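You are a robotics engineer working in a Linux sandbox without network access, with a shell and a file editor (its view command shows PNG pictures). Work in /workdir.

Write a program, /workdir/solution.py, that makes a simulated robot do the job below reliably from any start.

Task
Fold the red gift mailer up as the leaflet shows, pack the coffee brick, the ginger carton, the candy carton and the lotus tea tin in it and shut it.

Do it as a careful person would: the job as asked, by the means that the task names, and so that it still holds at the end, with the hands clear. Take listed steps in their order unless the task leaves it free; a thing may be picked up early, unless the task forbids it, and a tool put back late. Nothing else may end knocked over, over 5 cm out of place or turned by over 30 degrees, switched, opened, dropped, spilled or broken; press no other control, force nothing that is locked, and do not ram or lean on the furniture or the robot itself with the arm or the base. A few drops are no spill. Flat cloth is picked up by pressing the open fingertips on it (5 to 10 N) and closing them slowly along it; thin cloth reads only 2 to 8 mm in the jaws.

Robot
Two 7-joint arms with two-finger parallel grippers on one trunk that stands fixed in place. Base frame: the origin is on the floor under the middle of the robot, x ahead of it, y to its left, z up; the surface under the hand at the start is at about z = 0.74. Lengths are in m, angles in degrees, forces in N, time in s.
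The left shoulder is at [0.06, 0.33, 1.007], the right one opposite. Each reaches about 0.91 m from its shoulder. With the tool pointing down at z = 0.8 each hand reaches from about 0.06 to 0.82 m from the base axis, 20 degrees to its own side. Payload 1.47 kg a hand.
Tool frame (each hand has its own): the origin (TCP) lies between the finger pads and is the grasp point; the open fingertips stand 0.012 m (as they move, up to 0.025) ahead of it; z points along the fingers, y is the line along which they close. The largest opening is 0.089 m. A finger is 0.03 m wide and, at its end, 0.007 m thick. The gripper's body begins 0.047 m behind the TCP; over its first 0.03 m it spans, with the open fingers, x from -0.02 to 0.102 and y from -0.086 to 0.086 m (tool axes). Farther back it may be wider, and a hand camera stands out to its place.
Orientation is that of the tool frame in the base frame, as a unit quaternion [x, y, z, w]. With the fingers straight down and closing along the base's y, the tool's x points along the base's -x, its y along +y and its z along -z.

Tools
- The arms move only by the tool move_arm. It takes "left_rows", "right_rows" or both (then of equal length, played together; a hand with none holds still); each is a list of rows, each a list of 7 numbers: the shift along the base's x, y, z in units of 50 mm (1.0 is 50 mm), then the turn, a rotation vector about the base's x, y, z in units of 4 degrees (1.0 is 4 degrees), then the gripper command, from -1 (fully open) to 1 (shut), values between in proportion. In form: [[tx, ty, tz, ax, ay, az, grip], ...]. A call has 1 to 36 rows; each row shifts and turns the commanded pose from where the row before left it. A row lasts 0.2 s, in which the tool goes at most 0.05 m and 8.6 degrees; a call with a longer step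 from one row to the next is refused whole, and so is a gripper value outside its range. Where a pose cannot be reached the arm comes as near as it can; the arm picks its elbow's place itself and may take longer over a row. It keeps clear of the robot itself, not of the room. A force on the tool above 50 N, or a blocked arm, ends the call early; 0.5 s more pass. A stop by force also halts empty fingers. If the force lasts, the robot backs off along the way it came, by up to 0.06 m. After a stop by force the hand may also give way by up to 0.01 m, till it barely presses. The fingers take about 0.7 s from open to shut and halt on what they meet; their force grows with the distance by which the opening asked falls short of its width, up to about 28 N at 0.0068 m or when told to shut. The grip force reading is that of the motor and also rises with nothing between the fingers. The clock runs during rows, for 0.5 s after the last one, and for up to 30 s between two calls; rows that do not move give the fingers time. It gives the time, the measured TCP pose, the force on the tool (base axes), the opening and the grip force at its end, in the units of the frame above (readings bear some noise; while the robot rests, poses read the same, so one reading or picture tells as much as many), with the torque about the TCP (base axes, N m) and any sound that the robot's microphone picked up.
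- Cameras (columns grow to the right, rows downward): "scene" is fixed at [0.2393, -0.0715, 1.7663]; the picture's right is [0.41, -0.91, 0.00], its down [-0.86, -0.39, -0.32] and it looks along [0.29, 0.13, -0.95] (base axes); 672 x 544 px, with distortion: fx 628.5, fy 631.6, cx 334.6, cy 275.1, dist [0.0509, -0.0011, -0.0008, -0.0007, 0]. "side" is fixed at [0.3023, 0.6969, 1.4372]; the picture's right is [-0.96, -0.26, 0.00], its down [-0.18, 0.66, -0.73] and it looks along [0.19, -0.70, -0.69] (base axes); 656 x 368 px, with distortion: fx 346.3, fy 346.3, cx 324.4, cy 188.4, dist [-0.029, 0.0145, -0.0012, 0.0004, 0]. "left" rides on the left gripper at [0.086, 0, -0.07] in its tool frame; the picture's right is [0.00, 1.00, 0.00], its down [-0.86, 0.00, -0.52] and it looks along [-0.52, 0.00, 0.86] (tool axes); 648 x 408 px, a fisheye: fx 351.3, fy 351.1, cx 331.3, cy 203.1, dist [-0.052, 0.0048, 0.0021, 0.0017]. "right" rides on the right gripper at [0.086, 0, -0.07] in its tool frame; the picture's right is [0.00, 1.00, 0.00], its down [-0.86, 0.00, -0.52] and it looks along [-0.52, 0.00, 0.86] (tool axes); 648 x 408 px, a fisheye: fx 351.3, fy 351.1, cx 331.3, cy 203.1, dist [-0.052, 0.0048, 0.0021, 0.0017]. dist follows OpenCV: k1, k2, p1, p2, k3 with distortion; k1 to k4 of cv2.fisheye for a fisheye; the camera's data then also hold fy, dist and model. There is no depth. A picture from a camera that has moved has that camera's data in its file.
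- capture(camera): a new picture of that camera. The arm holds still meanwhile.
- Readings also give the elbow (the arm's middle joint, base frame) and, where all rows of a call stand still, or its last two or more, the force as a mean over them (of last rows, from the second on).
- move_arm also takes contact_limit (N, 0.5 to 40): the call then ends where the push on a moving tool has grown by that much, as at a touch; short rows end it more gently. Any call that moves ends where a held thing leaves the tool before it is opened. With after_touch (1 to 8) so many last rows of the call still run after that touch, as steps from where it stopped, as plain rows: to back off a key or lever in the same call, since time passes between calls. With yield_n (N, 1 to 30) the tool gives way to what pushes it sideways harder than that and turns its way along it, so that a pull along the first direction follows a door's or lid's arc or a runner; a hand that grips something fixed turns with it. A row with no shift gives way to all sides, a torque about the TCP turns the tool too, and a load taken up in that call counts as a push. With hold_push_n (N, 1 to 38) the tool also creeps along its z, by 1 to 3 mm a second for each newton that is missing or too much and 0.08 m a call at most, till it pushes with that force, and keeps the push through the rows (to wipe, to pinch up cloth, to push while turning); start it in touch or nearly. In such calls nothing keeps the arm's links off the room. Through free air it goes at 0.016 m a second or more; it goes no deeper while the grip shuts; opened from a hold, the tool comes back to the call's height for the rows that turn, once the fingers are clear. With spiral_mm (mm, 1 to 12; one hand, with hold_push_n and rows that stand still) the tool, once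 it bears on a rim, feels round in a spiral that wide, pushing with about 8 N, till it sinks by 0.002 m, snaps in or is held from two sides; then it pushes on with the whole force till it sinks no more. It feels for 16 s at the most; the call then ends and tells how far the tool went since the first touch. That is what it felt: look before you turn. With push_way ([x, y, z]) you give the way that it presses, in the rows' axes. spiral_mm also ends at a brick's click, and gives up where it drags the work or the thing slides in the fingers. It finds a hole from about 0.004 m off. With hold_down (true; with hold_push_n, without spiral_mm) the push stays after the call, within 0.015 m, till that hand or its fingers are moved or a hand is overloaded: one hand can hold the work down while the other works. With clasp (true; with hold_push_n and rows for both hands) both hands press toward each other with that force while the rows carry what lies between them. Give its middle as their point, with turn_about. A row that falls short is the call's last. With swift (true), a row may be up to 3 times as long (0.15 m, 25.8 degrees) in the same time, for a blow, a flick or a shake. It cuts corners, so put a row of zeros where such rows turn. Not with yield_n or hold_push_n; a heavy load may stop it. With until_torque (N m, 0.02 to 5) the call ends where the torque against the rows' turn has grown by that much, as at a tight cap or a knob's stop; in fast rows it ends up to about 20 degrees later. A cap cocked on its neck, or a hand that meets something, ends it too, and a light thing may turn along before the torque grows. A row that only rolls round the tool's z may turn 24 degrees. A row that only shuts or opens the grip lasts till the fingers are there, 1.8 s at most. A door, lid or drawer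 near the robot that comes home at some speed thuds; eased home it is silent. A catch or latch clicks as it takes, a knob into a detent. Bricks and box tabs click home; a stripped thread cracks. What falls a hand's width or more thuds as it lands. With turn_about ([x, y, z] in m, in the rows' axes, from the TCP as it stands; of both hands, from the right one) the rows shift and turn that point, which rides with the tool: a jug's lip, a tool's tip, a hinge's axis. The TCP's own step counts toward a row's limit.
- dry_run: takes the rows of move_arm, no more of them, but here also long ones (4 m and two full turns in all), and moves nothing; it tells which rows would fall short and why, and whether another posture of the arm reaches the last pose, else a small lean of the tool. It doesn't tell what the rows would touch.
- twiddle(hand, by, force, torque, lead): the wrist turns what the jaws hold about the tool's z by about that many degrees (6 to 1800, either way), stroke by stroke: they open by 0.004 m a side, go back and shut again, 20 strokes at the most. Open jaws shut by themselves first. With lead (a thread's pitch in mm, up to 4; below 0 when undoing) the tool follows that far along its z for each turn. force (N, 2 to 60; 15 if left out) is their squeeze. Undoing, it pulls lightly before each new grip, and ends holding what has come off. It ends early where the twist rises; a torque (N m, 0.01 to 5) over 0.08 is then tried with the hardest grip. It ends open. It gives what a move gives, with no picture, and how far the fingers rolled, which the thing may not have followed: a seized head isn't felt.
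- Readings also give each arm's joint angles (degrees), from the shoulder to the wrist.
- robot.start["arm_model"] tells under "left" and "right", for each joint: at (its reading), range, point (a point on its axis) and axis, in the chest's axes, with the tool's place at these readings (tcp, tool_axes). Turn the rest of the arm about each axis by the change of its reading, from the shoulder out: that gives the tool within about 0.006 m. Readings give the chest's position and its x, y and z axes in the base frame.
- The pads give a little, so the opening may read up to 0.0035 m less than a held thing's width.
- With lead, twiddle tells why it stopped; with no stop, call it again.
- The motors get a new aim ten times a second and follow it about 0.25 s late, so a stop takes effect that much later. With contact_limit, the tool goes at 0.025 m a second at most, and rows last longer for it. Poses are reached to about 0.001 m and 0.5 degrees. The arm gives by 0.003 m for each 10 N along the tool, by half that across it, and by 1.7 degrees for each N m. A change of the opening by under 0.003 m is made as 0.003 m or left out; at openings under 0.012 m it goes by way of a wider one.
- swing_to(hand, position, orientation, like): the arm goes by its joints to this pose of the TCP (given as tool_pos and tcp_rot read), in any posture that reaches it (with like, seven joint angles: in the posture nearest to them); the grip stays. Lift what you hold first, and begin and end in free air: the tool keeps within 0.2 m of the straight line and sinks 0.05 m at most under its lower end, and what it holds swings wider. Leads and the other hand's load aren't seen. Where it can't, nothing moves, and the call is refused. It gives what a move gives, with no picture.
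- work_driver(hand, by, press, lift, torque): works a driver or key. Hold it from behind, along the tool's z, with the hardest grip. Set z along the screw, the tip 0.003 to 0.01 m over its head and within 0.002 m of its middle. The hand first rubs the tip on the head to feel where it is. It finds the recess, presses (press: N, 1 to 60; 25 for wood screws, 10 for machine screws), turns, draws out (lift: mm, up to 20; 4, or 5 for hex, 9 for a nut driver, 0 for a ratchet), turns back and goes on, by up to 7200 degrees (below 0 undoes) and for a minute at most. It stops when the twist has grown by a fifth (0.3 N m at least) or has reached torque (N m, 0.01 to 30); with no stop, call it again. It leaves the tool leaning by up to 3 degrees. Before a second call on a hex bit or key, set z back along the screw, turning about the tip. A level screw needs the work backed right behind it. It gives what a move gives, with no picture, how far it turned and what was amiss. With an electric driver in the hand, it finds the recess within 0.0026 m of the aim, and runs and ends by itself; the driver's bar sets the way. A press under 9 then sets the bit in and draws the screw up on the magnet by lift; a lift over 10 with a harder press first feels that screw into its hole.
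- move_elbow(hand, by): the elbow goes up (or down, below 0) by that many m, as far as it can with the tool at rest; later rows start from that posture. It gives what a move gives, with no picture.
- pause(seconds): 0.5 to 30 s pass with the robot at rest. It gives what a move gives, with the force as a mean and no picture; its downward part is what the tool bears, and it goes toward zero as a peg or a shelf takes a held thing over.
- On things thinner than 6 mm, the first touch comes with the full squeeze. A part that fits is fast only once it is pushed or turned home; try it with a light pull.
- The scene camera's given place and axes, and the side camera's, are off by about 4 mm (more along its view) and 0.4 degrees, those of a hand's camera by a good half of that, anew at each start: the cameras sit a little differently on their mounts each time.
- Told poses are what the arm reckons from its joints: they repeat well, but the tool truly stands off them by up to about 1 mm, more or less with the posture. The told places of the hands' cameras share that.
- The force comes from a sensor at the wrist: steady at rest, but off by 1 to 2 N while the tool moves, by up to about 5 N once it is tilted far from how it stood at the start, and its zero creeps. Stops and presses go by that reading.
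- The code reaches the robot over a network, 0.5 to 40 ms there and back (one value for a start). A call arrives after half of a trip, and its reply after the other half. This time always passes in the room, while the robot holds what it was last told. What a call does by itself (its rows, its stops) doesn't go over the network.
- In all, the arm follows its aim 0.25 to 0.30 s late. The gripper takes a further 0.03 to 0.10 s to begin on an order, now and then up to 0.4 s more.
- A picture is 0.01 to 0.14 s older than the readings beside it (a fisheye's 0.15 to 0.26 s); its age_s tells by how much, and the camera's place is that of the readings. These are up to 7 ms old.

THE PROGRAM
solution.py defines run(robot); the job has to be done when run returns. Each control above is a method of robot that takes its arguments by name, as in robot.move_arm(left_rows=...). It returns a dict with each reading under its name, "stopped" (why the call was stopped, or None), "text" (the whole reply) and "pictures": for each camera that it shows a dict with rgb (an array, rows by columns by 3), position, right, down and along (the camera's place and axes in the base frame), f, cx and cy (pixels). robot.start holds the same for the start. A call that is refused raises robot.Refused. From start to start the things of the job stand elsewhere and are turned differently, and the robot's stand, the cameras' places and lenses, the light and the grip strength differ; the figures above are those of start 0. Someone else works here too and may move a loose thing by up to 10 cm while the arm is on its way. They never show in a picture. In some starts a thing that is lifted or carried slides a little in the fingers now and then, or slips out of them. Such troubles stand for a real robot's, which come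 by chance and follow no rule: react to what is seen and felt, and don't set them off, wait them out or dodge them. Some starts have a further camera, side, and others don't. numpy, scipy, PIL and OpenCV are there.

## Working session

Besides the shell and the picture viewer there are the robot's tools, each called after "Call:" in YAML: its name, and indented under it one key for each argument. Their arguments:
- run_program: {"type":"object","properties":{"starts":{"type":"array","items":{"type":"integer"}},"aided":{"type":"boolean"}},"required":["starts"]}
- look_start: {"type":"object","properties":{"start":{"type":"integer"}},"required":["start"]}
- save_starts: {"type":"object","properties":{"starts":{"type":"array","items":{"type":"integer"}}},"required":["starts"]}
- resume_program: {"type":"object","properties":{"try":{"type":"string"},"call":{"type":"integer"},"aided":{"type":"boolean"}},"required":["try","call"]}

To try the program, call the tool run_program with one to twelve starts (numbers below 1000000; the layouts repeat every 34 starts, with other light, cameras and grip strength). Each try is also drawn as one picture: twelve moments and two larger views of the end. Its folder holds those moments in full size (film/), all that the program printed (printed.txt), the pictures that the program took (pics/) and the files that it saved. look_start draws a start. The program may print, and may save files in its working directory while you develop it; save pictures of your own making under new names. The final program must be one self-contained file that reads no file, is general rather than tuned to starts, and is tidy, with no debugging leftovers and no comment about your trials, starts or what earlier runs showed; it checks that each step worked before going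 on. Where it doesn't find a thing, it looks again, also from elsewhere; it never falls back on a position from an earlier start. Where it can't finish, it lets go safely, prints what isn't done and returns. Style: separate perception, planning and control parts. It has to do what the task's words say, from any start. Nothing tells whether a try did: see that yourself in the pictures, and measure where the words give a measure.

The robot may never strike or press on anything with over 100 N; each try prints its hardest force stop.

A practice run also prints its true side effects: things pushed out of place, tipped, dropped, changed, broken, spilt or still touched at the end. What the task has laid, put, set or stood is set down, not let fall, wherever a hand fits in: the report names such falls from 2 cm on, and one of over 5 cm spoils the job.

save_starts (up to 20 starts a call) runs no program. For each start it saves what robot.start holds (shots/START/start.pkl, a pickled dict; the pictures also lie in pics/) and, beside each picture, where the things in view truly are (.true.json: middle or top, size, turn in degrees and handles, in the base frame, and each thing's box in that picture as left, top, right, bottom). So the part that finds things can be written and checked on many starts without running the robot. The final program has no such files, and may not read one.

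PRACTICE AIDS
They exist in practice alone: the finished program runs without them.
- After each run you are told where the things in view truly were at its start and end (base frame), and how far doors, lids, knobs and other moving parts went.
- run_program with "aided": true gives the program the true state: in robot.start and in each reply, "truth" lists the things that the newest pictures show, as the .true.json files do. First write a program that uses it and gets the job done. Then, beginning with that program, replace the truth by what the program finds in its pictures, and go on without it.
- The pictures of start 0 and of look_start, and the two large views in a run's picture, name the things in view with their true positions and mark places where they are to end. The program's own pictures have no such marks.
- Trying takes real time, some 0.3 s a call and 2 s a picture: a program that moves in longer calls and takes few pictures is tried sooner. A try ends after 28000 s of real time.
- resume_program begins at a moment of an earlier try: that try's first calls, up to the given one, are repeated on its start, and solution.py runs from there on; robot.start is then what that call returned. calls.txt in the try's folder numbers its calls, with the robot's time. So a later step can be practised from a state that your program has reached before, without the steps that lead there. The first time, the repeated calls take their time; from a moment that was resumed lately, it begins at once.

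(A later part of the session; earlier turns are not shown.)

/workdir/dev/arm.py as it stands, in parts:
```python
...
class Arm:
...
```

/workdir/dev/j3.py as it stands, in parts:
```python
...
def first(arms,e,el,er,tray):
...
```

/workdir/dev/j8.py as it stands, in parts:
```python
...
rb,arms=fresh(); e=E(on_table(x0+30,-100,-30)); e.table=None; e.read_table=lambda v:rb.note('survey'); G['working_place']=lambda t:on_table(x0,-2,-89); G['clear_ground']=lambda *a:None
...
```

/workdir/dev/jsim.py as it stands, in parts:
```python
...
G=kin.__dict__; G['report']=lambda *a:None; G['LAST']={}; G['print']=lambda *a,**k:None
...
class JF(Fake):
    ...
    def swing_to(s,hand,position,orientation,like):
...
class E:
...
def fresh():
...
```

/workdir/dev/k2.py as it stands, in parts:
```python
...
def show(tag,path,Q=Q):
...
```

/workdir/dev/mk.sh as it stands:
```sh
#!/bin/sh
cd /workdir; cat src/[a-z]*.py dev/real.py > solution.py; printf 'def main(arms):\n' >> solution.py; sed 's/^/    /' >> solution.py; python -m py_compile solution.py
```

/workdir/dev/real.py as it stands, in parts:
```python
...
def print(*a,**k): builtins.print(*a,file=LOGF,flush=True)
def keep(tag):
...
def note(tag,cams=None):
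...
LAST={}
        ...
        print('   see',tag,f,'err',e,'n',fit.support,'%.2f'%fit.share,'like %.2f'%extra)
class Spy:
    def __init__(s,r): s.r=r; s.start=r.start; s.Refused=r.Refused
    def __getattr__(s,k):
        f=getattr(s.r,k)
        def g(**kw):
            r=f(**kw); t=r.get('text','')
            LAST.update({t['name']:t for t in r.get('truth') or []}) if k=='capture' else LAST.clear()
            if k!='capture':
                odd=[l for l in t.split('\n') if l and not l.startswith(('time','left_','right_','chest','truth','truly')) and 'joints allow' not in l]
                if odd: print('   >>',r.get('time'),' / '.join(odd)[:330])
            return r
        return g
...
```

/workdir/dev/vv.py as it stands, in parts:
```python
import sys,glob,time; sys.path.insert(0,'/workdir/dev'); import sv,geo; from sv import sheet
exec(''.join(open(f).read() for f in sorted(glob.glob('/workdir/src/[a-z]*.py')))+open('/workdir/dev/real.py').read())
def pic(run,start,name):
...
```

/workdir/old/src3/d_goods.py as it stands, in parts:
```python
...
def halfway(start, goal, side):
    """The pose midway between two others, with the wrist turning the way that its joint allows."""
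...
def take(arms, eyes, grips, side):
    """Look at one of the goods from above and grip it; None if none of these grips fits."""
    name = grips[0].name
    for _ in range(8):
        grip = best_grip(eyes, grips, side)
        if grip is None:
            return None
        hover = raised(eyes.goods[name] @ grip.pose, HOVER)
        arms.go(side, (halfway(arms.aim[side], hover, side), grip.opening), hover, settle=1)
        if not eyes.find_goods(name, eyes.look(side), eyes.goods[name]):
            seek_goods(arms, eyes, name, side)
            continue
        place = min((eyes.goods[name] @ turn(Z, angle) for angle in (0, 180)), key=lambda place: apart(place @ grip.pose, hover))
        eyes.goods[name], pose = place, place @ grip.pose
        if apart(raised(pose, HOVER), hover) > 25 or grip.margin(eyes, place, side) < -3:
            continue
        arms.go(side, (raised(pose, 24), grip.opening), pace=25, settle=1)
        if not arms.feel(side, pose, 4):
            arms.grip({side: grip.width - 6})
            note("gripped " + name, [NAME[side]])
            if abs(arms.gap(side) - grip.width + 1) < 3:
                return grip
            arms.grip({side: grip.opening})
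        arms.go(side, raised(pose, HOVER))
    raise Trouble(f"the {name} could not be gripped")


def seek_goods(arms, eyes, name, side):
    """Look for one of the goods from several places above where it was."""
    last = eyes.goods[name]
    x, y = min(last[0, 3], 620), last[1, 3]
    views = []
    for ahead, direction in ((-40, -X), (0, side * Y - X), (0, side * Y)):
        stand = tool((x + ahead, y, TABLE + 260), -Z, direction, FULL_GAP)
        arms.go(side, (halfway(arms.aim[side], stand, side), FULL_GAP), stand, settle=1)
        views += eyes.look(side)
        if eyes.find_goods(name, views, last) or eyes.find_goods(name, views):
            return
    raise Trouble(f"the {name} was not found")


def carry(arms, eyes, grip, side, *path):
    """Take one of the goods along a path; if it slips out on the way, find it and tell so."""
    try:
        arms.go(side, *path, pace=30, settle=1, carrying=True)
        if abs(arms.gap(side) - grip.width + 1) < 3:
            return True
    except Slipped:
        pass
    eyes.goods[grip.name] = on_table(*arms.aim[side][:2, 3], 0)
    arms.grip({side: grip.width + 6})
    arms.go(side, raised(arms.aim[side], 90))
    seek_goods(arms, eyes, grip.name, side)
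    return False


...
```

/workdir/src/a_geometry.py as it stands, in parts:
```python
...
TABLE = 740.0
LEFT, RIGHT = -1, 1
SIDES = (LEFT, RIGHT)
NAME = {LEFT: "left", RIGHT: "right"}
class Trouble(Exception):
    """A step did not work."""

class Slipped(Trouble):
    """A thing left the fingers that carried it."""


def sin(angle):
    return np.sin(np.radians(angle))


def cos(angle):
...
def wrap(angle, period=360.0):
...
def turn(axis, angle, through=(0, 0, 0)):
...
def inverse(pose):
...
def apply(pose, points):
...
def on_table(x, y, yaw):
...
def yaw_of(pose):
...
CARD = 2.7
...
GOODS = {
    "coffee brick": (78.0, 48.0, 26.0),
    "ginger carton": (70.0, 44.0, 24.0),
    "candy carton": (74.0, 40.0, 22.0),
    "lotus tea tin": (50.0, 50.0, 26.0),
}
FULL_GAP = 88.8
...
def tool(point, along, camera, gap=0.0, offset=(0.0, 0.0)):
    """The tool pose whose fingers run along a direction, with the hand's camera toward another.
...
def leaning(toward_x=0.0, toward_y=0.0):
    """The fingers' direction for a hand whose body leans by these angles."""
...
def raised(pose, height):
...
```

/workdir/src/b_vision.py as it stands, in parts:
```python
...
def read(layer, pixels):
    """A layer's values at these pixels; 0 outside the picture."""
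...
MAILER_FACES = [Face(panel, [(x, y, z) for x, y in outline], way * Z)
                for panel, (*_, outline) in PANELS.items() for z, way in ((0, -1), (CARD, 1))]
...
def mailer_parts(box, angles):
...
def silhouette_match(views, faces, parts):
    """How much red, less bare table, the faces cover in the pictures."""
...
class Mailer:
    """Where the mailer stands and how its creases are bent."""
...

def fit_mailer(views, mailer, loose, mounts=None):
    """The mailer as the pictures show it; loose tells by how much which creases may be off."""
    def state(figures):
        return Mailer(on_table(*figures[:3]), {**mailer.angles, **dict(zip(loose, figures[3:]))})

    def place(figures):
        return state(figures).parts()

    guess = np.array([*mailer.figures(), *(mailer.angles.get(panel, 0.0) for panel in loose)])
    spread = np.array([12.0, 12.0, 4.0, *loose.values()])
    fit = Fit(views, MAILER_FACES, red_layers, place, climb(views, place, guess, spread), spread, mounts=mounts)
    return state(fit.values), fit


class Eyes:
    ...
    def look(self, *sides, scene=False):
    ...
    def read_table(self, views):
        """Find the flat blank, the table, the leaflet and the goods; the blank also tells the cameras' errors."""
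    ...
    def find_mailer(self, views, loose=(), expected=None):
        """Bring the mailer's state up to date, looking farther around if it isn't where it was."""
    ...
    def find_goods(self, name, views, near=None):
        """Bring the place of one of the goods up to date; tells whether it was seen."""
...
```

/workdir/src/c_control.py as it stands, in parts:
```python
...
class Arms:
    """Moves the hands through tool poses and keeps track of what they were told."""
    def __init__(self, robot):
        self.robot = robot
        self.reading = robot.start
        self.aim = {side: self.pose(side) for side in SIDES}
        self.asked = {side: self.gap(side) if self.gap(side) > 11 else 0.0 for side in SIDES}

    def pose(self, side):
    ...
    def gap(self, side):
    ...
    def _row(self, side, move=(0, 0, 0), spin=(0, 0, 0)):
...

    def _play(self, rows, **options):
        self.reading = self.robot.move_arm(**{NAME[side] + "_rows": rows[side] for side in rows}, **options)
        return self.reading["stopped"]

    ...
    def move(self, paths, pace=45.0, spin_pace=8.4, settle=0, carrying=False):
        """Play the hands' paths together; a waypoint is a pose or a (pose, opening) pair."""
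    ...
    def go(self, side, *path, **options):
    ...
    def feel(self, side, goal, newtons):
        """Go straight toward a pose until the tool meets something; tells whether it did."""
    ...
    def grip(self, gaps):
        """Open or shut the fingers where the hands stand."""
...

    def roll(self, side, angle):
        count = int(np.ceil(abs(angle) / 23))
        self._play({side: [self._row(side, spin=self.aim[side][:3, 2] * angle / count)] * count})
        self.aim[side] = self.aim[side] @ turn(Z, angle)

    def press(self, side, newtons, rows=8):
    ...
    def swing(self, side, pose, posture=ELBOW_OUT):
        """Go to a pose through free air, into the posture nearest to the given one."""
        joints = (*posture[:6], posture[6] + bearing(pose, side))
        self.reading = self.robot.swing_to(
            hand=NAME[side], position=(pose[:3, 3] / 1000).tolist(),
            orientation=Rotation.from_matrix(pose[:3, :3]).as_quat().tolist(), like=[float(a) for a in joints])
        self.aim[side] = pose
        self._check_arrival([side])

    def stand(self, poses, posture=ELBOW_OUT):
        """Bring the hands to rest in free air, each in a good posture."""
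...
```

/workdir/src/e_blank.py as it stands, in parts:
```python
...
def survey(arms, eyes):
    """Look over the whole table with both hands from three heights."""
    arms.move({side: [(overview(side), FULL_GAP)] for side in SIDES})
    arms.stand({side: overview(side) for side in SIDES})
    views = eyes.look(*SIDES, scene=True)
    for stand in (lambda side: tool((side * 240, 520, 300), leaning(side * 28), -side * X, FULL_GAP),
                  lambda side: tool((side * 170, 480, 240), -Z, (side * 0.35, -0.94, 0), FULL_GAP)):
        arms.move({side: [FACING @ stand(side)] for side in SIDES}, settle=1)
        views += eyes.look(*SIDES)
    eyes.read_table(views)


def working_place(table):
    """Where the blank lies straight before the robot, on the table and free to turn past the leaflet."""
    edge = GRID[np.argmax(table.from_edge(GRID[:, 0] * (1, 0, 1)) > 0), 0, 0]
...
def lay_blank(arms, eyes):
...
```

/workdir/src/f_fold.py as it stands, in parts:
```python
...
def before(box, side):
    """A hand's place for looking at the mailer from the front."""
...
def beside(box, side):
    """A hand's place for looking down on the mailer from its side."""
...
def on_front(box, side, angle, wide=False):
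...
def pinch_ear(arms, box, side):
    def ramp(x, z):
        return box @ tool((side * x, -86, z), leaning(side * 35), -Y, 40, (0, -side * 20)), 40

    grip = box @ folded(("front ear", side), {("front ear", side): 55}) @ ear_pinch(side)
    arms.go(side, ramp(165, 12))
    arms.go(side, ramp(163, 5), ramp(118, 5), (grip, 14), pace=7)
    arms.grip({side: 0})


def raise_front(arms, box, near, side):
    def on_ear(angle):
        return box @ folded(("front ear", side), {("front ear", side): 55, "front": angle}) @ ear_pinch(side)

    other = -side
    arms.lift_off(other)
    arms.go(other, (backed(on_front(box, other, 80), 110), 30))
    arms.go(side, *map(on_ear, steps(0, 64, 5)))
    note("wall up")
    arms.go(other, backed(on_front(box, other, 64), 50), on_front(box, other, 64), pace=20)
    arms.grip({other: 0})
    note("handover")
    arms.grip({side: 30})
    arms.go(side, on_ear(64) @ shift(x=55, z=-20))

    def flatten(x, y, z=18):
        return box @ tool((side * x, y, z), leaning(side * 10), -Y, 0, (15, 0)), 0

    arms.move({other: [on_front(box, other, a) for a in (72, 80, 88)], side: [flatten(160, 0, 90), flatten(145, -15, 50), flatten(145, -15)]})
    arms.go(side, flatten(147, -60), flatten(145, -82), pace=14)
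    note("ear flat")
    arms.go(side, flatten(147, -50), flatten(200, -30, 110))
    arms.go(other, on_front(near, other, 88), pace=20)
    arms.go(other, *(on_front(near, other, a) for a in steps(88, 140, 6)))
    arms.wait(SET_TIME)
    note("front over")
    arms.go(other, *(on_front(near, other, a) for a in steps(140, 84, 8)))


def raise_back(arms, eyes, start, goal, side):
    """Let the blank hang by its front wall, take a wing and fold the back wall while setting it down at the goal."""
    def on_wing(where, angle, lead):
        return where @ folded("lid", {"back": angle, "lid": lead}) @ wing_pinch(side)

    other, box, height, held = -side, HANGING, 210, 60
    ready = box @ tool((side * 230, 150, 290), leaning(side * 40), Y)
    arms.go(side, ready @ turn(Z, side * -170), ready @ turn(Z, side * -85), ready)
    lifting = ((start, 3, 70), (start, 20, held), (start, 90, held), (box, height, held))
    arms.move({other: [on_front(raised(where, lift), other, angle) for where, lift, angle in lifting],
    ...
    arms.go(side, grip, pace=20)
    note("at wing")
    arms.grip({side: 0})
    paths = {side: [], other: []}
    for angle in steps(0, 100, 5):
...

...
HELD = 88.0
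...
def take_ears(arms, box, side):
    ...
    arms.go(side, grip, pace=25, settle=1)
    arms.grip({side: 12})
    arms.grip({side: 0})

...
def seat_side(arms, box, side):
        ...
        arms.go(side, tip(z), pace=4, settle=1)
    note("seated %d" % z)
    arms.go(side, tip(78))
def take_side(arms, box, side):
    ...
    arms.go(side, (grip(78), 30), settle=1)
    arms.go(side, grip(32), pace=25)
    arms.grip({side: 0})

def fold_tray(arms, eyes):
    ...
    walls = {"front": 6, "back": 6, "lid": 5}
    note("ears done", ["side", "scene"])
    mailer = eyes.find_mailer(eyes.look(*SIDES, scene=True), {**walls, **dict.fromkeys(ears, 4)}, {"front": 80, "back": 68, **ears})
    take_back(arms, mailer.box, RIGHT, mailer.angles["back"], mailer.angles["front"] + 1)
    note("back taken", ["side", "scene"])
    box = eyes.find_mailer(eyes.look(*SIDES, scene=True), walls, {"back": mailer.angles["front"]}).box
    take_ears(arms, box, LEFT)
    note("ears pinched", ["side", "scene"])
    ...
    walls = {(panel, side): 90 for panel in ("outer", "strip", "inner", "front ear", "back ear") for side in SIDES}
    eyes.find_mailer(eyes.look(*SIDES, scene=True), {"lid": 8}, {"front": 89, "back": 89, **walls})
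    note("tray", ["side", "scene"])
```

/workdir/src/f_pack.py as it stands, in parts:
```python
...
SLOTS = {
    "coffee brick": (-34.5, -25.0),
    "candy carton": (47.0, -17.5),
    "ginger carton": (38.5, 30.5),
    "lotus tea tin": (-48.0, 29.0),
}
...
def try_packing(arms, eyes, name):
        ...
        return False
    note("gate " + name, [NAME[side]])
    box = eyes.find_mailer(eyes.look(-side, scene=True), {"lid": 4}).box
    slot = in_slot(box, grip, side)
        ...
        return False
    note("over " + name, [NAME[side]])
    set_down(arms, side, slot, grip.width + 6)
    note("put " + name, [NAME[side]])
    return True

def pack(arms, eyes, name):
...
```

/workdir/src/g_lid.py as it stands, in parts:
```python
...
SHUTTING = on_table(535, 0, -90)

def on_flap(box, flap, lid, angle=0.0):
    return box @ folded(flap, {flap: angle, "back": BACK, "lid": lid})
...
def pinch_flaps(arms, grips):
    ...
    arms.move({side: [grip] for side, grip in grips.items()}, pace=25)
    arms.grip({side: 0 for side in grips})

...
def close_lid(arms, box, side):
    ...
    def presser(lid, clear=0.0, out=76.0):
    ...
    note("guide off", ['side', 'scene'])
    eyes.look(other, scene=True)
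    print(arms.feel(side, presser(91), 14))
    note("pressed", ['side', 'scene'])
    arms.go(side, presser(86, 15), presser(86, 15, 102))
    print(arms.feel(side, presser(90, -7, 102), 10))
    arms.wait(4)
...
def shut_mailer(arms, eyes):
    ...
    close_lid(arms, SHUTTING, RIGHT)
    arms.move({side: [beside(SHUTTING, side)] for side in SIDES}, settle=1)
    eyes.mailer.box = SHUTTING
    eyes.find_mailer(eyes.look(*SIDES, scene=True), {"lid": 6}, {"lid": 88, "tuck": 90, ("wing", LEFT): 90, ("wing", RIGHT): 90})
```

```bash
cd /workdir; cp -r src old/src4; python - <<'EOF'
def sub(p,*pairs):
    s=open(p).read()
    for a,b in pairs:
        assert s.count(a)==1,(p,a,s.count(a))
        s=s.replace(a,b)
    open(p,'w').write(s)

sub('src/a_geometry.py',
('''class Slipped(Trouble):
    """A thing left the fingers that carried it."""
''','''class Slipped(Trouble):
    """A thing left the fingers that carried it."""


def require(condition, complaint):
    if not condition:
        raise Trouble(complaint)
'''))

sub('src/c_control.py',
('''        self.reading = robot.start
''','''        self.reading, self.clicks = robot.start, 0
'''),
('''**options)
        return self.reading["stopped"]''','''**options)
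        self.clicks += self.reading["text"].count("click")
        return self.reading["stopped"]'''),
('''    def roll(self, side, angle):
        count = int(np.ceil(abs(angle) / 23))
        self._play({side: [self._row(side, spin=self.aim[side][:3, 2] * angle / count)] * count})
        self.aim[side] = self.aim[side] @ turn(Z, angle)
''','''    def holds(self, side, thickness=CARD):
        return -2 < self.gap(side) - thickness < 2.5

    def pinch(self, sides, what, thickness=CARD):
        """Shut the fingers on a part of the mailer and make sure that they have it."""
        self.grip(dict.fromkeys(sides, 0))
        require(all(self.holds(side, thickness) for side in sides), f"the fingers missed {what}")
'''),
('''        self.reading = self.robot.swing_to(
            hand=NAME[side], position=(pose[:3, 3] / 1000).tolist(),
            orientation=Rotation.from_matrix(pose[:3, :3]).as_quat().tolist(), like=[float(a) for a in joints])
''','''        try:
            self.reading = self.robot.swing_to(
                hand=NAME[side], position=(pose[:3, 3] / 1000).tolist(),
                orientation=Rotation.from_matrix(pose[:3, :3]).as_quat().tolist(), like=[float(a) for a in joints])
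        except self.robot.Refused:
            return self.go(side, pose)
'''))

sub('src/b_vision.py',
('''def fit_mailer(views''','''def likeliest(views, mailer, panel, angles):
    """The one of a crease's angles with which the mailer's silhouette fits best; of equals, the first."""
    merits = [silhouette_match(views, MAILER_FACES[1::2], mailer_parts(mailer.box, {**mailer.angles, panel: angle}))
              for angle in angles]
    print("   likeliest", panel, angles, np.array(merits) - merits[0])
    return next(angle for angle, merit in zip(angles, merits) if merit > max(merits) - 12)


def fit_mailer(views'''))

s=open('src/d_goods.py').read()
a=s.index('def seek_goods'); b=s.index('def carry')
s=s[:a]+'''def seek_goods(arms, eyes, name, side):
    """Look for one of the goods from above where it last was, then from all over the table."""
    last = eyes.goods.get(name)
    stands = [] if last is None else [(side, min(last[0, 3], 620), last[1, 3], last)]
    for hand, x, y, near in stands + [(hand, x, -hand * 380, None) for hand in (side, -side) for x in (400, 600)]:
        views = []
        for ahead, direction in ((-40, -X), (0, hand * Y - X), (0, hand * Y)):
            stand = tool((x + ahead, y, TABLE + 260), -Z, direction, FULL_GAP)
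            arms.go(hand, (halfway(arms.aim[hand], stand, hand), FULL_GAP), stand, settle=1)
            views += eyes.look(hand)
            if eyes.find_goods(name, views, near):
                return
    raise Trouble(f"the {name} was not found")


'''+s[b:]
s=s.replace("if abs(arms.gap(side) - grip.width + 1) < 3:\n                return grip","if arms.holds(side, grip.width - 1):\n                return grip")
s=s.replace("if abs(arms.gap(side) - grip.width + 1) < 3:\n            return True","if arms.holds(side, grip.width - 1):\n            return True")
open('src/d_goods.py','w').write(s)

sub('src/e_blank.py',
('''    eyes.read_table(views)
''','''    eyes.read_table(views)
    for name in GOODS:
        if name not in eyes.goods:
            seek_goods(arms, eyes, name, RIGHT)
'''))

sub('src/f_fold.py',
('''(grip, 14), pace=7)
    arms.grip({side: 0})''','''(grip, 14), pace=7)
    arms.pinch([side], "a front ear")'''),
('''    arms.grip({other: 0})
    note("handover")''','''    arms.pinch([other], "the front wall")
    note("handover")'''),
('''    note("at wing")
    arms.grip({side: 0})''','''    note("at wing")
    arms.pinch([side], "a lid wing")'''),
('''    arms.grip({side: 0})
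    arms.go(side, on_front(box, side, HELD, True))''','''    arms.pinch([side], "the front wall")
    arms.go(side, on_front(box, side, HELD, True))'''),
('''    arms.grip({side: 0})
    crease =''','''    arms.pinch([side], "a back ear")
    crease ='''),
('''    arms.grip({side: 12})
    arms.grip({side: 0})''','''    arms.grip({side: 12})
    arms.pinch([side], "the ears")'''),
('''    arms.go(side, grip(32), pace=25)
    arms.grip({side: 0})''','''    arms.go(side, grip(32), pace=25)
    arms.pinch([side], "a side wall", 9)'''),
('''    note("ears done", ["side", "scene"])
    mailer = eyes.find_mailer(eyes.look(*SIDES, scene=True), {**walls, **dict.fromkeys(ears, 4)}, {"front": 80, "back": 68, **ears})
''','''    note("ears done", ["side", "scene"])
    views = eyes.look(*SIDES, scene=True)
    mailer = eyes.find_mailer(views, {**walls, **dict.fromkeys(ears, 4)}, {"front": 80, "back": 68, **ears})
    for ear in ears:
        likeliest(views, mailer, ear, (86, 20, 0))
'''),
('''    note("seated %d" % z)''','''    note("seated %d clicks %d" % (z, arms.clicks))'''),
('''    eyes.find_mailer(eyes.look(*SIDES, scene=True), {"lid": 8}, {"front": 89, "back": 89, **walls})
''','''    views = eyes.look(*SIDES, scene=True)
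    mailer = eyes.find_mailer(views, {"lid": 8}, {"front": 89, "back": 89, **walls})
    for side in SIDES:
        likeliest(views, mailer, ("outer", side), (90, 70, 45, 10))
'''))

sub('src/f_pack.py',
('''    note("gate " + name, [NAME[side]])
''','''    note("gate " + name, [NAME[side]]); inhand(grip, side); eyes.look(side)
'''),
('''    note("over " + name, [NAME[side]])
''','''    note("over " + name, [NAME[side]]); inhand(grip, side); eyes.look(side)
'''),
('''    note("put " + name, [NAME[side]])
''','''    peek = box @ tool((side * 130, -15, 170), leaning(side * 35), -side * X)
    arms.go(side, halfway(arms.aim[side], peek, side), peek, settle=1)
    note("put " + name, [NAME[side]]); inbox(); eyes.look(*SIDES, scene=True)
'''))

sub('src/g_lid.py',
('''    arms.grip({side: 0 for side in grips})''','''    arms.pinch(grips, "a flap of the lid")'''),
('''    eyes.look(other, scene=True)
    print(arms.feel(side, presser(91), 14))''','''    print("feel", arms.feel(side, presser(91), 14), apply(inverse(box), arms.pose(side)[:3, 3]))'''),
('''    print(arms.feel(side, presser(90, -7, 102), 10))''','''    print("feel", arms.feel(side, presser(90, -7, 102), 10), apply(inverse(box), arms.pose(side)[:3, 3]))'''),
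('''    eyes.find_mailer(eyes.look(*SIDES, scene=True), {"lid": 6}, {"lid": 88, "tuck": 90, ("wing", LEFT): 90, ("wing", RIGHT): 90})''',
'''    views = eyes.look(*SIDES, scene=True)
    mailer = eyes.find_mailer(views, {"lid": 6}, {"lid": 88, "tuck": 90, ("wing", LEFT): 90, ("wing", RIGHT): 90})
    arms.move({side: [SHUTTING @ tool((side * 270, -30, 110), leaning(side * 35), -side * X) @ turn(Z, 0), ] for side in SIDES}, settle=1)
    arms.move({side: [SHUTTING @ tool((side * 270, -60, 90), leaning(side * 20), -Y)] for side in SIDES}, settle=1)
    arms.move({side: [SHUTTING @ tool((side * 220, -30, 60), leaning(side * 35), side * X - 3 * Y)] for side in SIDES}, settle=1)
    views = eyes.look(*SIDES)
    likeliest(views, mailer, "lid", (90, 87, 84, 80, 70, 50))
    likeliest(views, mailer, "tuck", (90, 60, 30))'''))
s=open('dev/real.py').read()
s=s.replace("LAST={}\n","""LAST={}
def inhand(grip,side):
    t=LAST.get(grip.name)
    if t:
        e=ARMS.pose(side)@inverse(grip.pose); c=apply(inverse(e),np.array(t['centre'])*1e3)-(0,0,GOODS[grip.name][2]/2)
        print('   inhand',grip.name,c,'yaw %.0f'%wrap(t['yaw']-yaw_of(e),180),'tilt',t['tilt'])
def inbox():
    m=LAST.get('red gift mailer')
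    if m:
        b=on_table(m['centre'][0]*1e3,m['centre'][1]*1e3,m['yaw'])
        print('   inbox',' | '.join('%s %s %.0f/%s'%(n[:3],apply(inverse(b),np.array(LAST[n]['centre'])*1e3),wrap(LAST[n]['yaw']-m['yaw'],180),LAST[n]['tilt']) for n in GOODS if n in LAST and np.hypot(*apply(inverse(b),np.array(LAST[n]['centre'])*1e3)[:2])<150))
""",1)
s=s.replace("if odd: print(","if odd and 'heard' in t and not KEYS: KEYS.append(1); print('KEYS',[(k,v) for k,v in r.items() if 'heard' in k or 'sound' in k])\n                if odd: print(").replace("class Spy:","KEYS=[]\nclass Spy:")
open('dev/real.py','w').write(s)
EOF
```

```text
(no output)
```

```bash
cd /workdir; python - <<'EOF'
s=open('src/g_lid.py').read()
a=s.index('    arms.move({side: [beside(SHUTTING, side)]')
s=s[:a]+'''    arms.move({side: [raised(arms.aim[side], 30), abreast(SHUTTING, side, 170), abreast(SHUTTING, side)] for side in SIDES}, settle=1)
    eyes.mailer.box = SHUTTING
    views = eyes.look(*SIDES, scene=True)
    mailer = eyes.find_mailer(views, {"lid": 6}, {"lid": 85, "tuck": 90, ("wing", LEFT): 90, ("wing", RIGHT): 90})
    likeliest(views, mailer, "lid", (90, 87, 84, 80, 70, 50))
    likeliest(views, mailer, "tuck", (90, 60, 30))
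'''
s=s.replace('def on_flap','''def abreast(box, side, height=90):
    """A hand's place for looking across the mailer's top from low down."""
    return box @ tool((side * 220, -90, height), leaning(side * 50), -Y)


def on_flap''')
open('src/g_lid.py','w').write(s)
EOF
cat dev/j8.py; cat dev/post.py | head -40; cat dev/jsim.py | head -80
```

```text
from j2 import *
x0,t=map(float,sys.argv[1:3]); G['TRAY']=on_table(t,0,-90)
rb,arms=fresh(); e=E(on_table(x0+30,-100,-30)); e.table=None; e.read_table=lambda v:rb.note('survey'); G['working_place']=lambda t:on_table(x0,-2,-89); G['clear_ground']=lambda *a:None
lay_blank(arms,e)
fold_tray(arms,e); e.mailer=Mailer(on_table(t-11,0,-90),{'lid':-11}); shut_mailer(arms,e); rb.note('end'); rb.show(flags=len(sys.argv)>3)
"""Batch IK: enumerate the postures at a path's first pose and track the path from each."""
from j2 import *
def bfk(a,q):
    n=len(q); R=np.tile(np.eye(3),(n,1,1)); t=np.zeros((n,3)); P=[];Ax=[]
    for i in range(7):
        p=R@a.pt[i]+t; x=R@a.ax[i]; P.append(p); Ax.append(x); Q=Rotation.from_rotvec(x*np.radians(q[:,i:i+1]-a.at[i])).as_matrix(); R=Q@R; t=np.einsum('nij,nj->ni',Q,t-p)+p
    return R@a.tcp+t,R@a.R0,np.stack(P,1),np.stack(Ax,1)
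def berr(a,q,P):
    t,Q,Pt,Ax=bfk(a,q); e=np.c_[P[:3,3]/1e3-t,0.3*Rotation.from_matrix(P[:3,:3]@Q.transpose(0,2,1)).as_rotvec()]
    return e,np.concatenate([np.cross(Ax,t[:,None]-Pt),0.3*Ax],2).transpose(0,2,1),Pt
def bsolve(a,q,P,n=2):
    for k in range(n):
        e,J,_=berr(a,q,P); m=np.minimum(q-a.rg[:,0],a.rg[:,1]-q); w=np.ones_like(q)
        for r in range(2):
            Jw=J*w[:,None]; dq=np.einsum('nij,ni->nj',Jw,np.linalg.solve(Jw@J.transpose(0,2,1)+1e-4*np.eye(6),e[...,None])[...,0])
            w=np.where(np.sign(dq)==np.sign(q-a.rg.mean(1)),np.clip(m/15,0.01,1),1)
        q=np.clip(q+np.degrees(np.clip(dq,-.3,.3)),*a.rg.T)
    return q
def postures(side,P,n=300,seed=0):
    a=A[NAME[side]]; r=np.random.default_rng(seed); q=r.uniform([-175,-110,-175,30,-175,-90,-175],[175,110,175,170,175,150,175],(n,7)); q=bsolve(a,q,P,30)
    e,J,Pt=berr(a,q,P); q=q[(np.linalg.norm(e,axis=1)<5e-4)&(Pt[:,3,2]>0.9)]; keep=[]
    for x in q:
        if all(np.abs(x-k).max()>8 for k in keep): keep.append(x)
    return np.array(keep)
def follow(side,q,path):
    a=A[NAME[side]]; T=[]; prev=path[0]
    for P in path:
        n=max(1,int(np.ceil(max(np.linalg.norm(P[:3,3]-prev[:3,3])/22,np.linalg.norm(rotation_between(prev,P))/4.2))))
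        for f in np.arange(1,n+1)/n:
            B=blend(prev,P,f); q0=q; q=bsolve(a,q,B); e,J,Pt=berr(a,q,B)
            T.append(np.c_[q,np.linalg.norm(e,axis=1)*1e3,Pt[:,[3,4,6],2].min(1)*1e3-740,np.linalg.svd(J,compute_uv=False)[:,-1]*1e3,np.abs(q-q0).max(1),-side*Pt[:,3,1]*1e3])
        prev=P
    T=np.array(T); lo,hi=T.min(0),T.max(0); m=np.minimum(lo[:,:7]-a.rg[:,0],a.rg[:,1]-hi[:,:7]).min(1)
    sc=np.minimum.reduce([m,lo[:,9]/2,lo[:,8]-95,(18-hi[:,10])*3,(lo[:,11]-170)/3])-hi[:,7]*(hi[:,7]>2)
    return sc,lo,hi,q
def fmt(lo,hi): return ' '.join((f'{a:.0f}..{b:.0f}' if b-a>2 else f'{a:.0f}').rjust(10) for a,b in zip(lo[:7],hi[:7]))+' sing %.0f low %.0f step %.0f elb %.0f'%(lo[9],lo[8],hi[10],lo[11])
def best(side,path,top=1,tag='',q=None):
    q=postures(side,path[0]) if q is None else np.array(q,float)
    if not len(q): print(tag,'none'); return
    sc,lo,hi,qe=follow(side,q,path)
"""Stand-in robot with joints (pseudo-inverse IK)."""
import sys,re; sys.path.insert(0,'/workdir/dev')
from kin import *
import kin, arm
G=kin.__dict__; G['report']=lambda *a:None; G['LAST']={}; G['print']=lambda *a,**k:None
A={h:arm.Arm(h) for h in('left','right')}
def err(a,q,P):
    t,Q,Pt,Ax=a.fk(q); e=np.r_[P[:3,3]/1e3-t,0.3*cv2.Rodrigues(P[:3,:3]@Q.T)[0][:,0]]
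    return e,np.r_[np.cross(Ax,t-Pt).T,0.3*Ax.T],Pt
def solve(a,q,P,n=3,pull=None):
    q=np.array(q,float)
    for k in range(n):
        e,J,_=err(a,q,P); m=np.minimum(q-a.rg[:,0],a.rg[:,1]-q); w=np.ones(7)
        for r in range(2):
            Ji=w[:,None]*J.T@np.linalg.inv((J*w)@J.T+1e-4*np.eye(6)); dq=Ji@e
            out=np.sign(dq)==np.sign(q-a.rg.mean(1)); w=np.where(out,np.clip(m/15,0.01,1),1)
        if pull is not None and k<n-4: dq+=(np.eye(7)-Ji@J)@np.radians(pull-q)*0.5
        q=np.clip(q+np.degrees(np.clip(dq,-.3,.3)),*a.rg.T)
    return q
def seg(p,q,r,s):
    u=np.linspace(0,1,7)[:,None]; return np.linalg.norm((p+(q-p)*u)[:,None]-(r+(s-r)*u)[None],axis=2).min()
class JF(Fake):
    class Refused(Exception): pass
    def __init__(s):
        Fake.__init__(s); s.q={h:solve(A[h],(60,-30,-30,122,-15,78,-147),s.P[h],20) for h in s.P}; s.reset(); s.lines=[]; s.hist=[]; s.start=s.read()
    def read(s):
        r=Fake.read(s)
        for h in s.P:
            if hasattr(s,'q'): r[h+'_joint angles']=list(s.q[h])
            if s.w[h]>25: r[h+'_grip_width']+=0.005
            if s.w[h]<1: r[h+'_grip_width']=0.003
        return r
    def reset(s): s.tr={h:[] for h in s.P}; s.near=999
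    def track(s,h,P0,P1):
        for f in(.5,1): s.q[h]=solve(A[h],s.q[h],blend(P0,P1,f))
        s.log(h)
    def log(s,h):
        e,J,Pt=err(A[h],s.q[h],s.P[h]); s.tr[h].append([*s.q[h],np.linalg.norm(e)*1e3,min(Pt[3,2],Pt[4,2],Pt[6,2])*1e3-740,np.linalg.svd(J,compute_uv=False)[-1]*1e3])
    def move_arm(s,**k):
        n=len(LOG); prev=dict(s.P); Fake.move_arm(s,**k)
        for e in LOG[n:]:
            for h in s.P:
                if h+'_rows' in k and apart(prev[h],e[h][0])>.01:
                    keep=s.P[h]; s.P[h]=e[h][0]; s.track(h,prev[h],e[h][0]); s.P[h]=keep
                prev[h]=e[h][0]
            s.hist.append({h:(s.q[h].copy(),*e[h]) for h in s.P})
        return s.read()
    def swing_to(s,hand,position,orientation,like):
        import post
        P0=s.P[hand]; Fake.swing_to(s,hand,position,orientation,like); P=s.P[hand]; q0=s.q[hand]; a=A[hand]
        q=post.bsolve(a,np.array(like)+np.random.default_rng(0).normal(0,1,(40,7))*(25,25,25,15,25,15,25),P,20); e=post.berr(a,q,P)[0]; q=q[np.linalg.norm(e,axis=1)<5e-4]
        q=q[np.argmin(np.linalg.norm(q-like,axis=1))]; q=solve(a,q,P,12,np.array(like)); s.q[hand]=q
        t,Q,_,_=post.bfk(a,np.linspace(q0,q,21)); t*=1e3; H=np.einsum('nij,kj->nki',Q,hull(s.w[hand]))+t[:,None]
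        s.lines.append(('swing',hand,99,99,999,0,f"   swing {hand[0]} {q0.round().astype(int)} -> {q.round().astype(int)} off line {np.linalg.norm(t-np.linspace(t[0],t[-1],21),axis=1).max():.0f} hand x {H[...,0].min():.0f}..{H[...,0].max():.0f} |y|>{np.abs(H[...,1]).min():.0f} z>{H[...,2].min()-740:.0f}",''))
        s.log(hand); return s.read()
    def note(s,tag,*a):
        for h,t in s.tr.items():
            if t:
                t=np.array(t); lo,hi=t.min(0),t.max(0); m=np.minimum(lo[:7]-A[h].rg[:,0],A[h].rg[:,1]-hi[:7])
                flag=(' LIMIT%d'%(np.argmin(m)+1) if m.min()<10 else '')+(' SHORT %.0f'%hi[7] if hi[7]>2 else '')+(' LOW %.0f'%lo[8] if lo[8]<110 else '')+(' SING' if lo[9]<25 else '')
                s.lines.append((tag,h,m.min(),lo[9],lo[8],hi[7],f'{tag:14s} {h[0]} '+' '.join((f'{a:.0f}..{b:.0f}' if b-a>2 else f'{a:.0f}').rjust(10) for a,b in zip(lo[:7],hi[:7]))+' s%3.0f'%lo[9]+flag,flag))
        s.reset()
    def show(s,only=None,flags=False):
        for l in s.lines:
            if (not only or l[1]==only) and (l[7] or not flags): __import__('builtins').print(l[6])
class E:
    def __init__(s,box): s.mailer=Mailer(box); s.goods={}
    def look(s,*a,**k): return []
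    def find_mailer(s,v,loose=(),expected=None):
        s.mailer=Mailer(s.mailer.box,{**s.mailer.angles,**(expected or {})}); return s.mailer
    def find_slope(s,*a): return -16
def fresh():
    LOG.clear(); rb=JF(); G['note']=rb.note; return rb,Arms(rb)
```

```bash
cd /workdir; cat dev/j2.py | head -20; cat > dev/j8.py <<'EOF'
from j2 import *
x0,t=map(float,sys.argv[1:3]); G['TRAY']=on_table(t,0,-90)
Arms.holds=lambda *a:True; G['likeliest']=lambda v,m,p,a:a[0]; G['inhand']=G['inbox']=lambda *a:None
rb,arms=fresh(); e=E(on_table(x0+30,-100,-30)); e.table=None; e.read_table=lambda v:rb.note('survey'); G['working_place']=lambda t:on_table(x0,-2,-89); G['clear_ground']=lambda *a:None
e.goods={n:on_table(x,y,-90) for n,(x,y) in zip(SLOTS,((390,305),(465,-400),(575,305),(560,-470)))}; e.find_goods=lambda *a:True; G['leaflet_clearance']=lambda *a:100
lay_blank(arms,e)
fold_tray(arms,e); e.mailer=Mailer(on_table(t-11,0,-90),{'lid':-11})
for n in SLOTS: pack(arms,e,n)
shut_mailer(arms,e); rb.note('end'); rb.show(flags=len(sys.argv)>3)
EOF
cd dev; python j8.py 440 500 | grep -E '^(put|end|shut|gate|over |tuck pinched)|LIMIT|SHORT|LOW|SING' | cut -c1-150
```

```text
from jsim import *
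from builtins import print
def lift(arms,box,side):
    other=-side
    def pad(x, z, lean=4.0): return box @ tool((side * x, -86, z), leaning(side * lean), -Y, 60, (0, -side * 30)), 60
    def holder(z): return box @ tool((-side * 45, -86, z), leaning(-side * 20), -Y, 0, (0, side * 4.4)), 0
    arms.move({other: [holder(40)], side: [pad(162, 40)]}); arms.move({other:[holder(3)],side:[pad(160,0)]}); arms.go(side,pad(165,36,14))
G['lift_ear']=lift
if __name__=='__main__':
  for x0 in(420,575):
    rb,arms=fresh(); e=E(on_table(x0,-2,-89)); fold_tray(arms,e); rb.lines=rb.lines[:(20 if x0<500 else 99)]; print(x0); rb.show()
wall up        r   -78..-52     72..87     71..77   106..152   -71..-22     36..83 -126..-122 s 96 LOW 94
under          r   -98..-86    81..113    80..110   125..131   -73..-41     68..80  -153..-58 s131 LIMIT2
over           l   -47..-42     74..77         84   119..121        -80     73..77 -107..-105 s138
over           r   -93..-42    76..113     81..99   117..134   -77..-73     68..87 -147..-104 s131 LIMIT2
under          l   -97..-43    70..109     78..96   117..133   -75..-65     64..83 -155..-106 s132 LIMIT2
over           l   -92..-42    71..108     80..98   118..134   -74..-70     64..83 -148..-105 s132 LIMIT2
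over           r   -48..-43     78..81         90   119..122        -81     80..84 -106..-104 s140
gate coffee brick l  -103..-86     67..70     94..99   149..160   -90..-85         66 -121..-115 s119
over coffee brick l   -88..-34     59..67    82..101   124..149   -82..-77     67..71  -117..-91 s133
put coffee brick l   -76..-31     58..69     77..99   116..133   -86..-46     54..77   -94..-42 s125
gate candy carton r   -94..-81     48..52     85..92   135..141   -65..-59     59..63   -56..-38 s120
over candy carton r   -85..-29     43..48     72..98   116..141   -57..-50     59..64   -40..-19 s112
put candy carton r   -77..-26     44..67     67..98   115..133   -59..-43     52..65   -44..-17 s110
gate ginger carton l   -87..-70     63..67     82..95   123..149   -84..-82         63 -128..-116 s134
over ginger carton l   -89..-16     56..63    74..101   103..149   -80..-74     65..71  -118..-95 s119
put ginger carton l   -77..-14     58..66     71..98   102..133   -81..-43     52..76   -98..-44 s115
gate lotus tea tin r   -89..-80     57..60     78..95   119..149   -81..-77     62..68  -116..-84 s130
over lotus tea tin r   -90..-13     53..61    73..102   102..149   -78..-72     63..70  -119..-96 s117
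put lotus tea tin r   -77..-12     56..63     69..98   101..134   -79..-40     50..75   -99..-46 s113
tuck pinched   l   -89..-55     72..91    95..121   100..134   -55..-32     70..88  -115..-40 s118
tuck pinched   r    -90..-8     -6..90     6..121    83..136    -50..71    55..100   -122..66 s100
shut           r        -22     57..59     79..82         99   -60..-57     75..78         71 s109
end            l   -98..-72    55..109    88..112   131..145   -77..-56     59..74  -143..-24 s133 LIMIT2
end            r   -98..-22    54..107    84..103    96..149   -90..-55     46..81   -144..70 s105
```

```bash
cd /workdir; python - <<'EOF'
s=open('src/g_lid.py').read()
s=s.replace("""    arms.move({side: [raised(arms.aim[side], 30), abreast(SHUTTING, side, 170), abreast(SHUTTING, side)] for side in SIDES}, settle=1)
""","""    arms.move({side: [halfway(arms.aim[side], before(SHUTTING, side), side), before(SHUTTING, side), abreast(SHUTTING, side)]
               for side in SIDES}, settle=1)
""").replace("def abreast(box, side, height=90)","def abreast(box, side)").replace("-90, height)","-90, 90)")
open('src/g_lid.py','w').write(s)
EOF
cd dev; python j8.py 440 500 | grep -E '^(end)' | cut -c1-150; cd ..; sh dev/mk.sh <<'EOF'
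lay_blank(arms,eyes); keep('laid')
fold_tray(arms,eyes); keep('tray')
for name in SLOTS: pack(arms,eyes,name)
keep('packed'); shut_mailer(arms,eyes)
note('end',['side','scene'])
EOF
```

```text
end            l   -98..-73    57..112    89..118   128..138   -73..-54     68..89  -142..-26 s134 LIMIT2
end            r   -98..-24    56..117    83..122   101..138   -71..-58     78..98   -141..63 s111 LIMIT2
```

```bash
cd /workdir; sed -i 's/-90, 90), leaning(side \* 50), -Y)/-90, 80), leaning(side * 40), -Y)/' src/g_lid.py; cd dev; python j8.py 440 500 | grep -E '^(end)' | cut -c1-150; python -c "
import arm; print(arm.Arm('left').rg)"; cd ..; sh dev/mk.sh <<'EOF'
lay_blank(arms,eyes); keep('laid')
fold_tray(arms,eyes); keep('tray')
for name in SLOTS: pack(arms,eyes,name)
keep('packed'); shut_mailer(arms,eyes)
note('end',['side','scene'])
EOF
```

```text
end            l   -93..-73    57..106    92..118   128..139   -73..-54     68..89  -136..-26 s135
end            r   -93..-24    56..115    83..122   101..138   -76..-58     79..98   -134..63 s111 LIMIT2
[[-175.  175.]
 [-116.  118.]
 [-175.  175.]
 [  -3.  181.]
 [-175.  175.]
 [ -95.  178.]
 [-175.  175.]]
```

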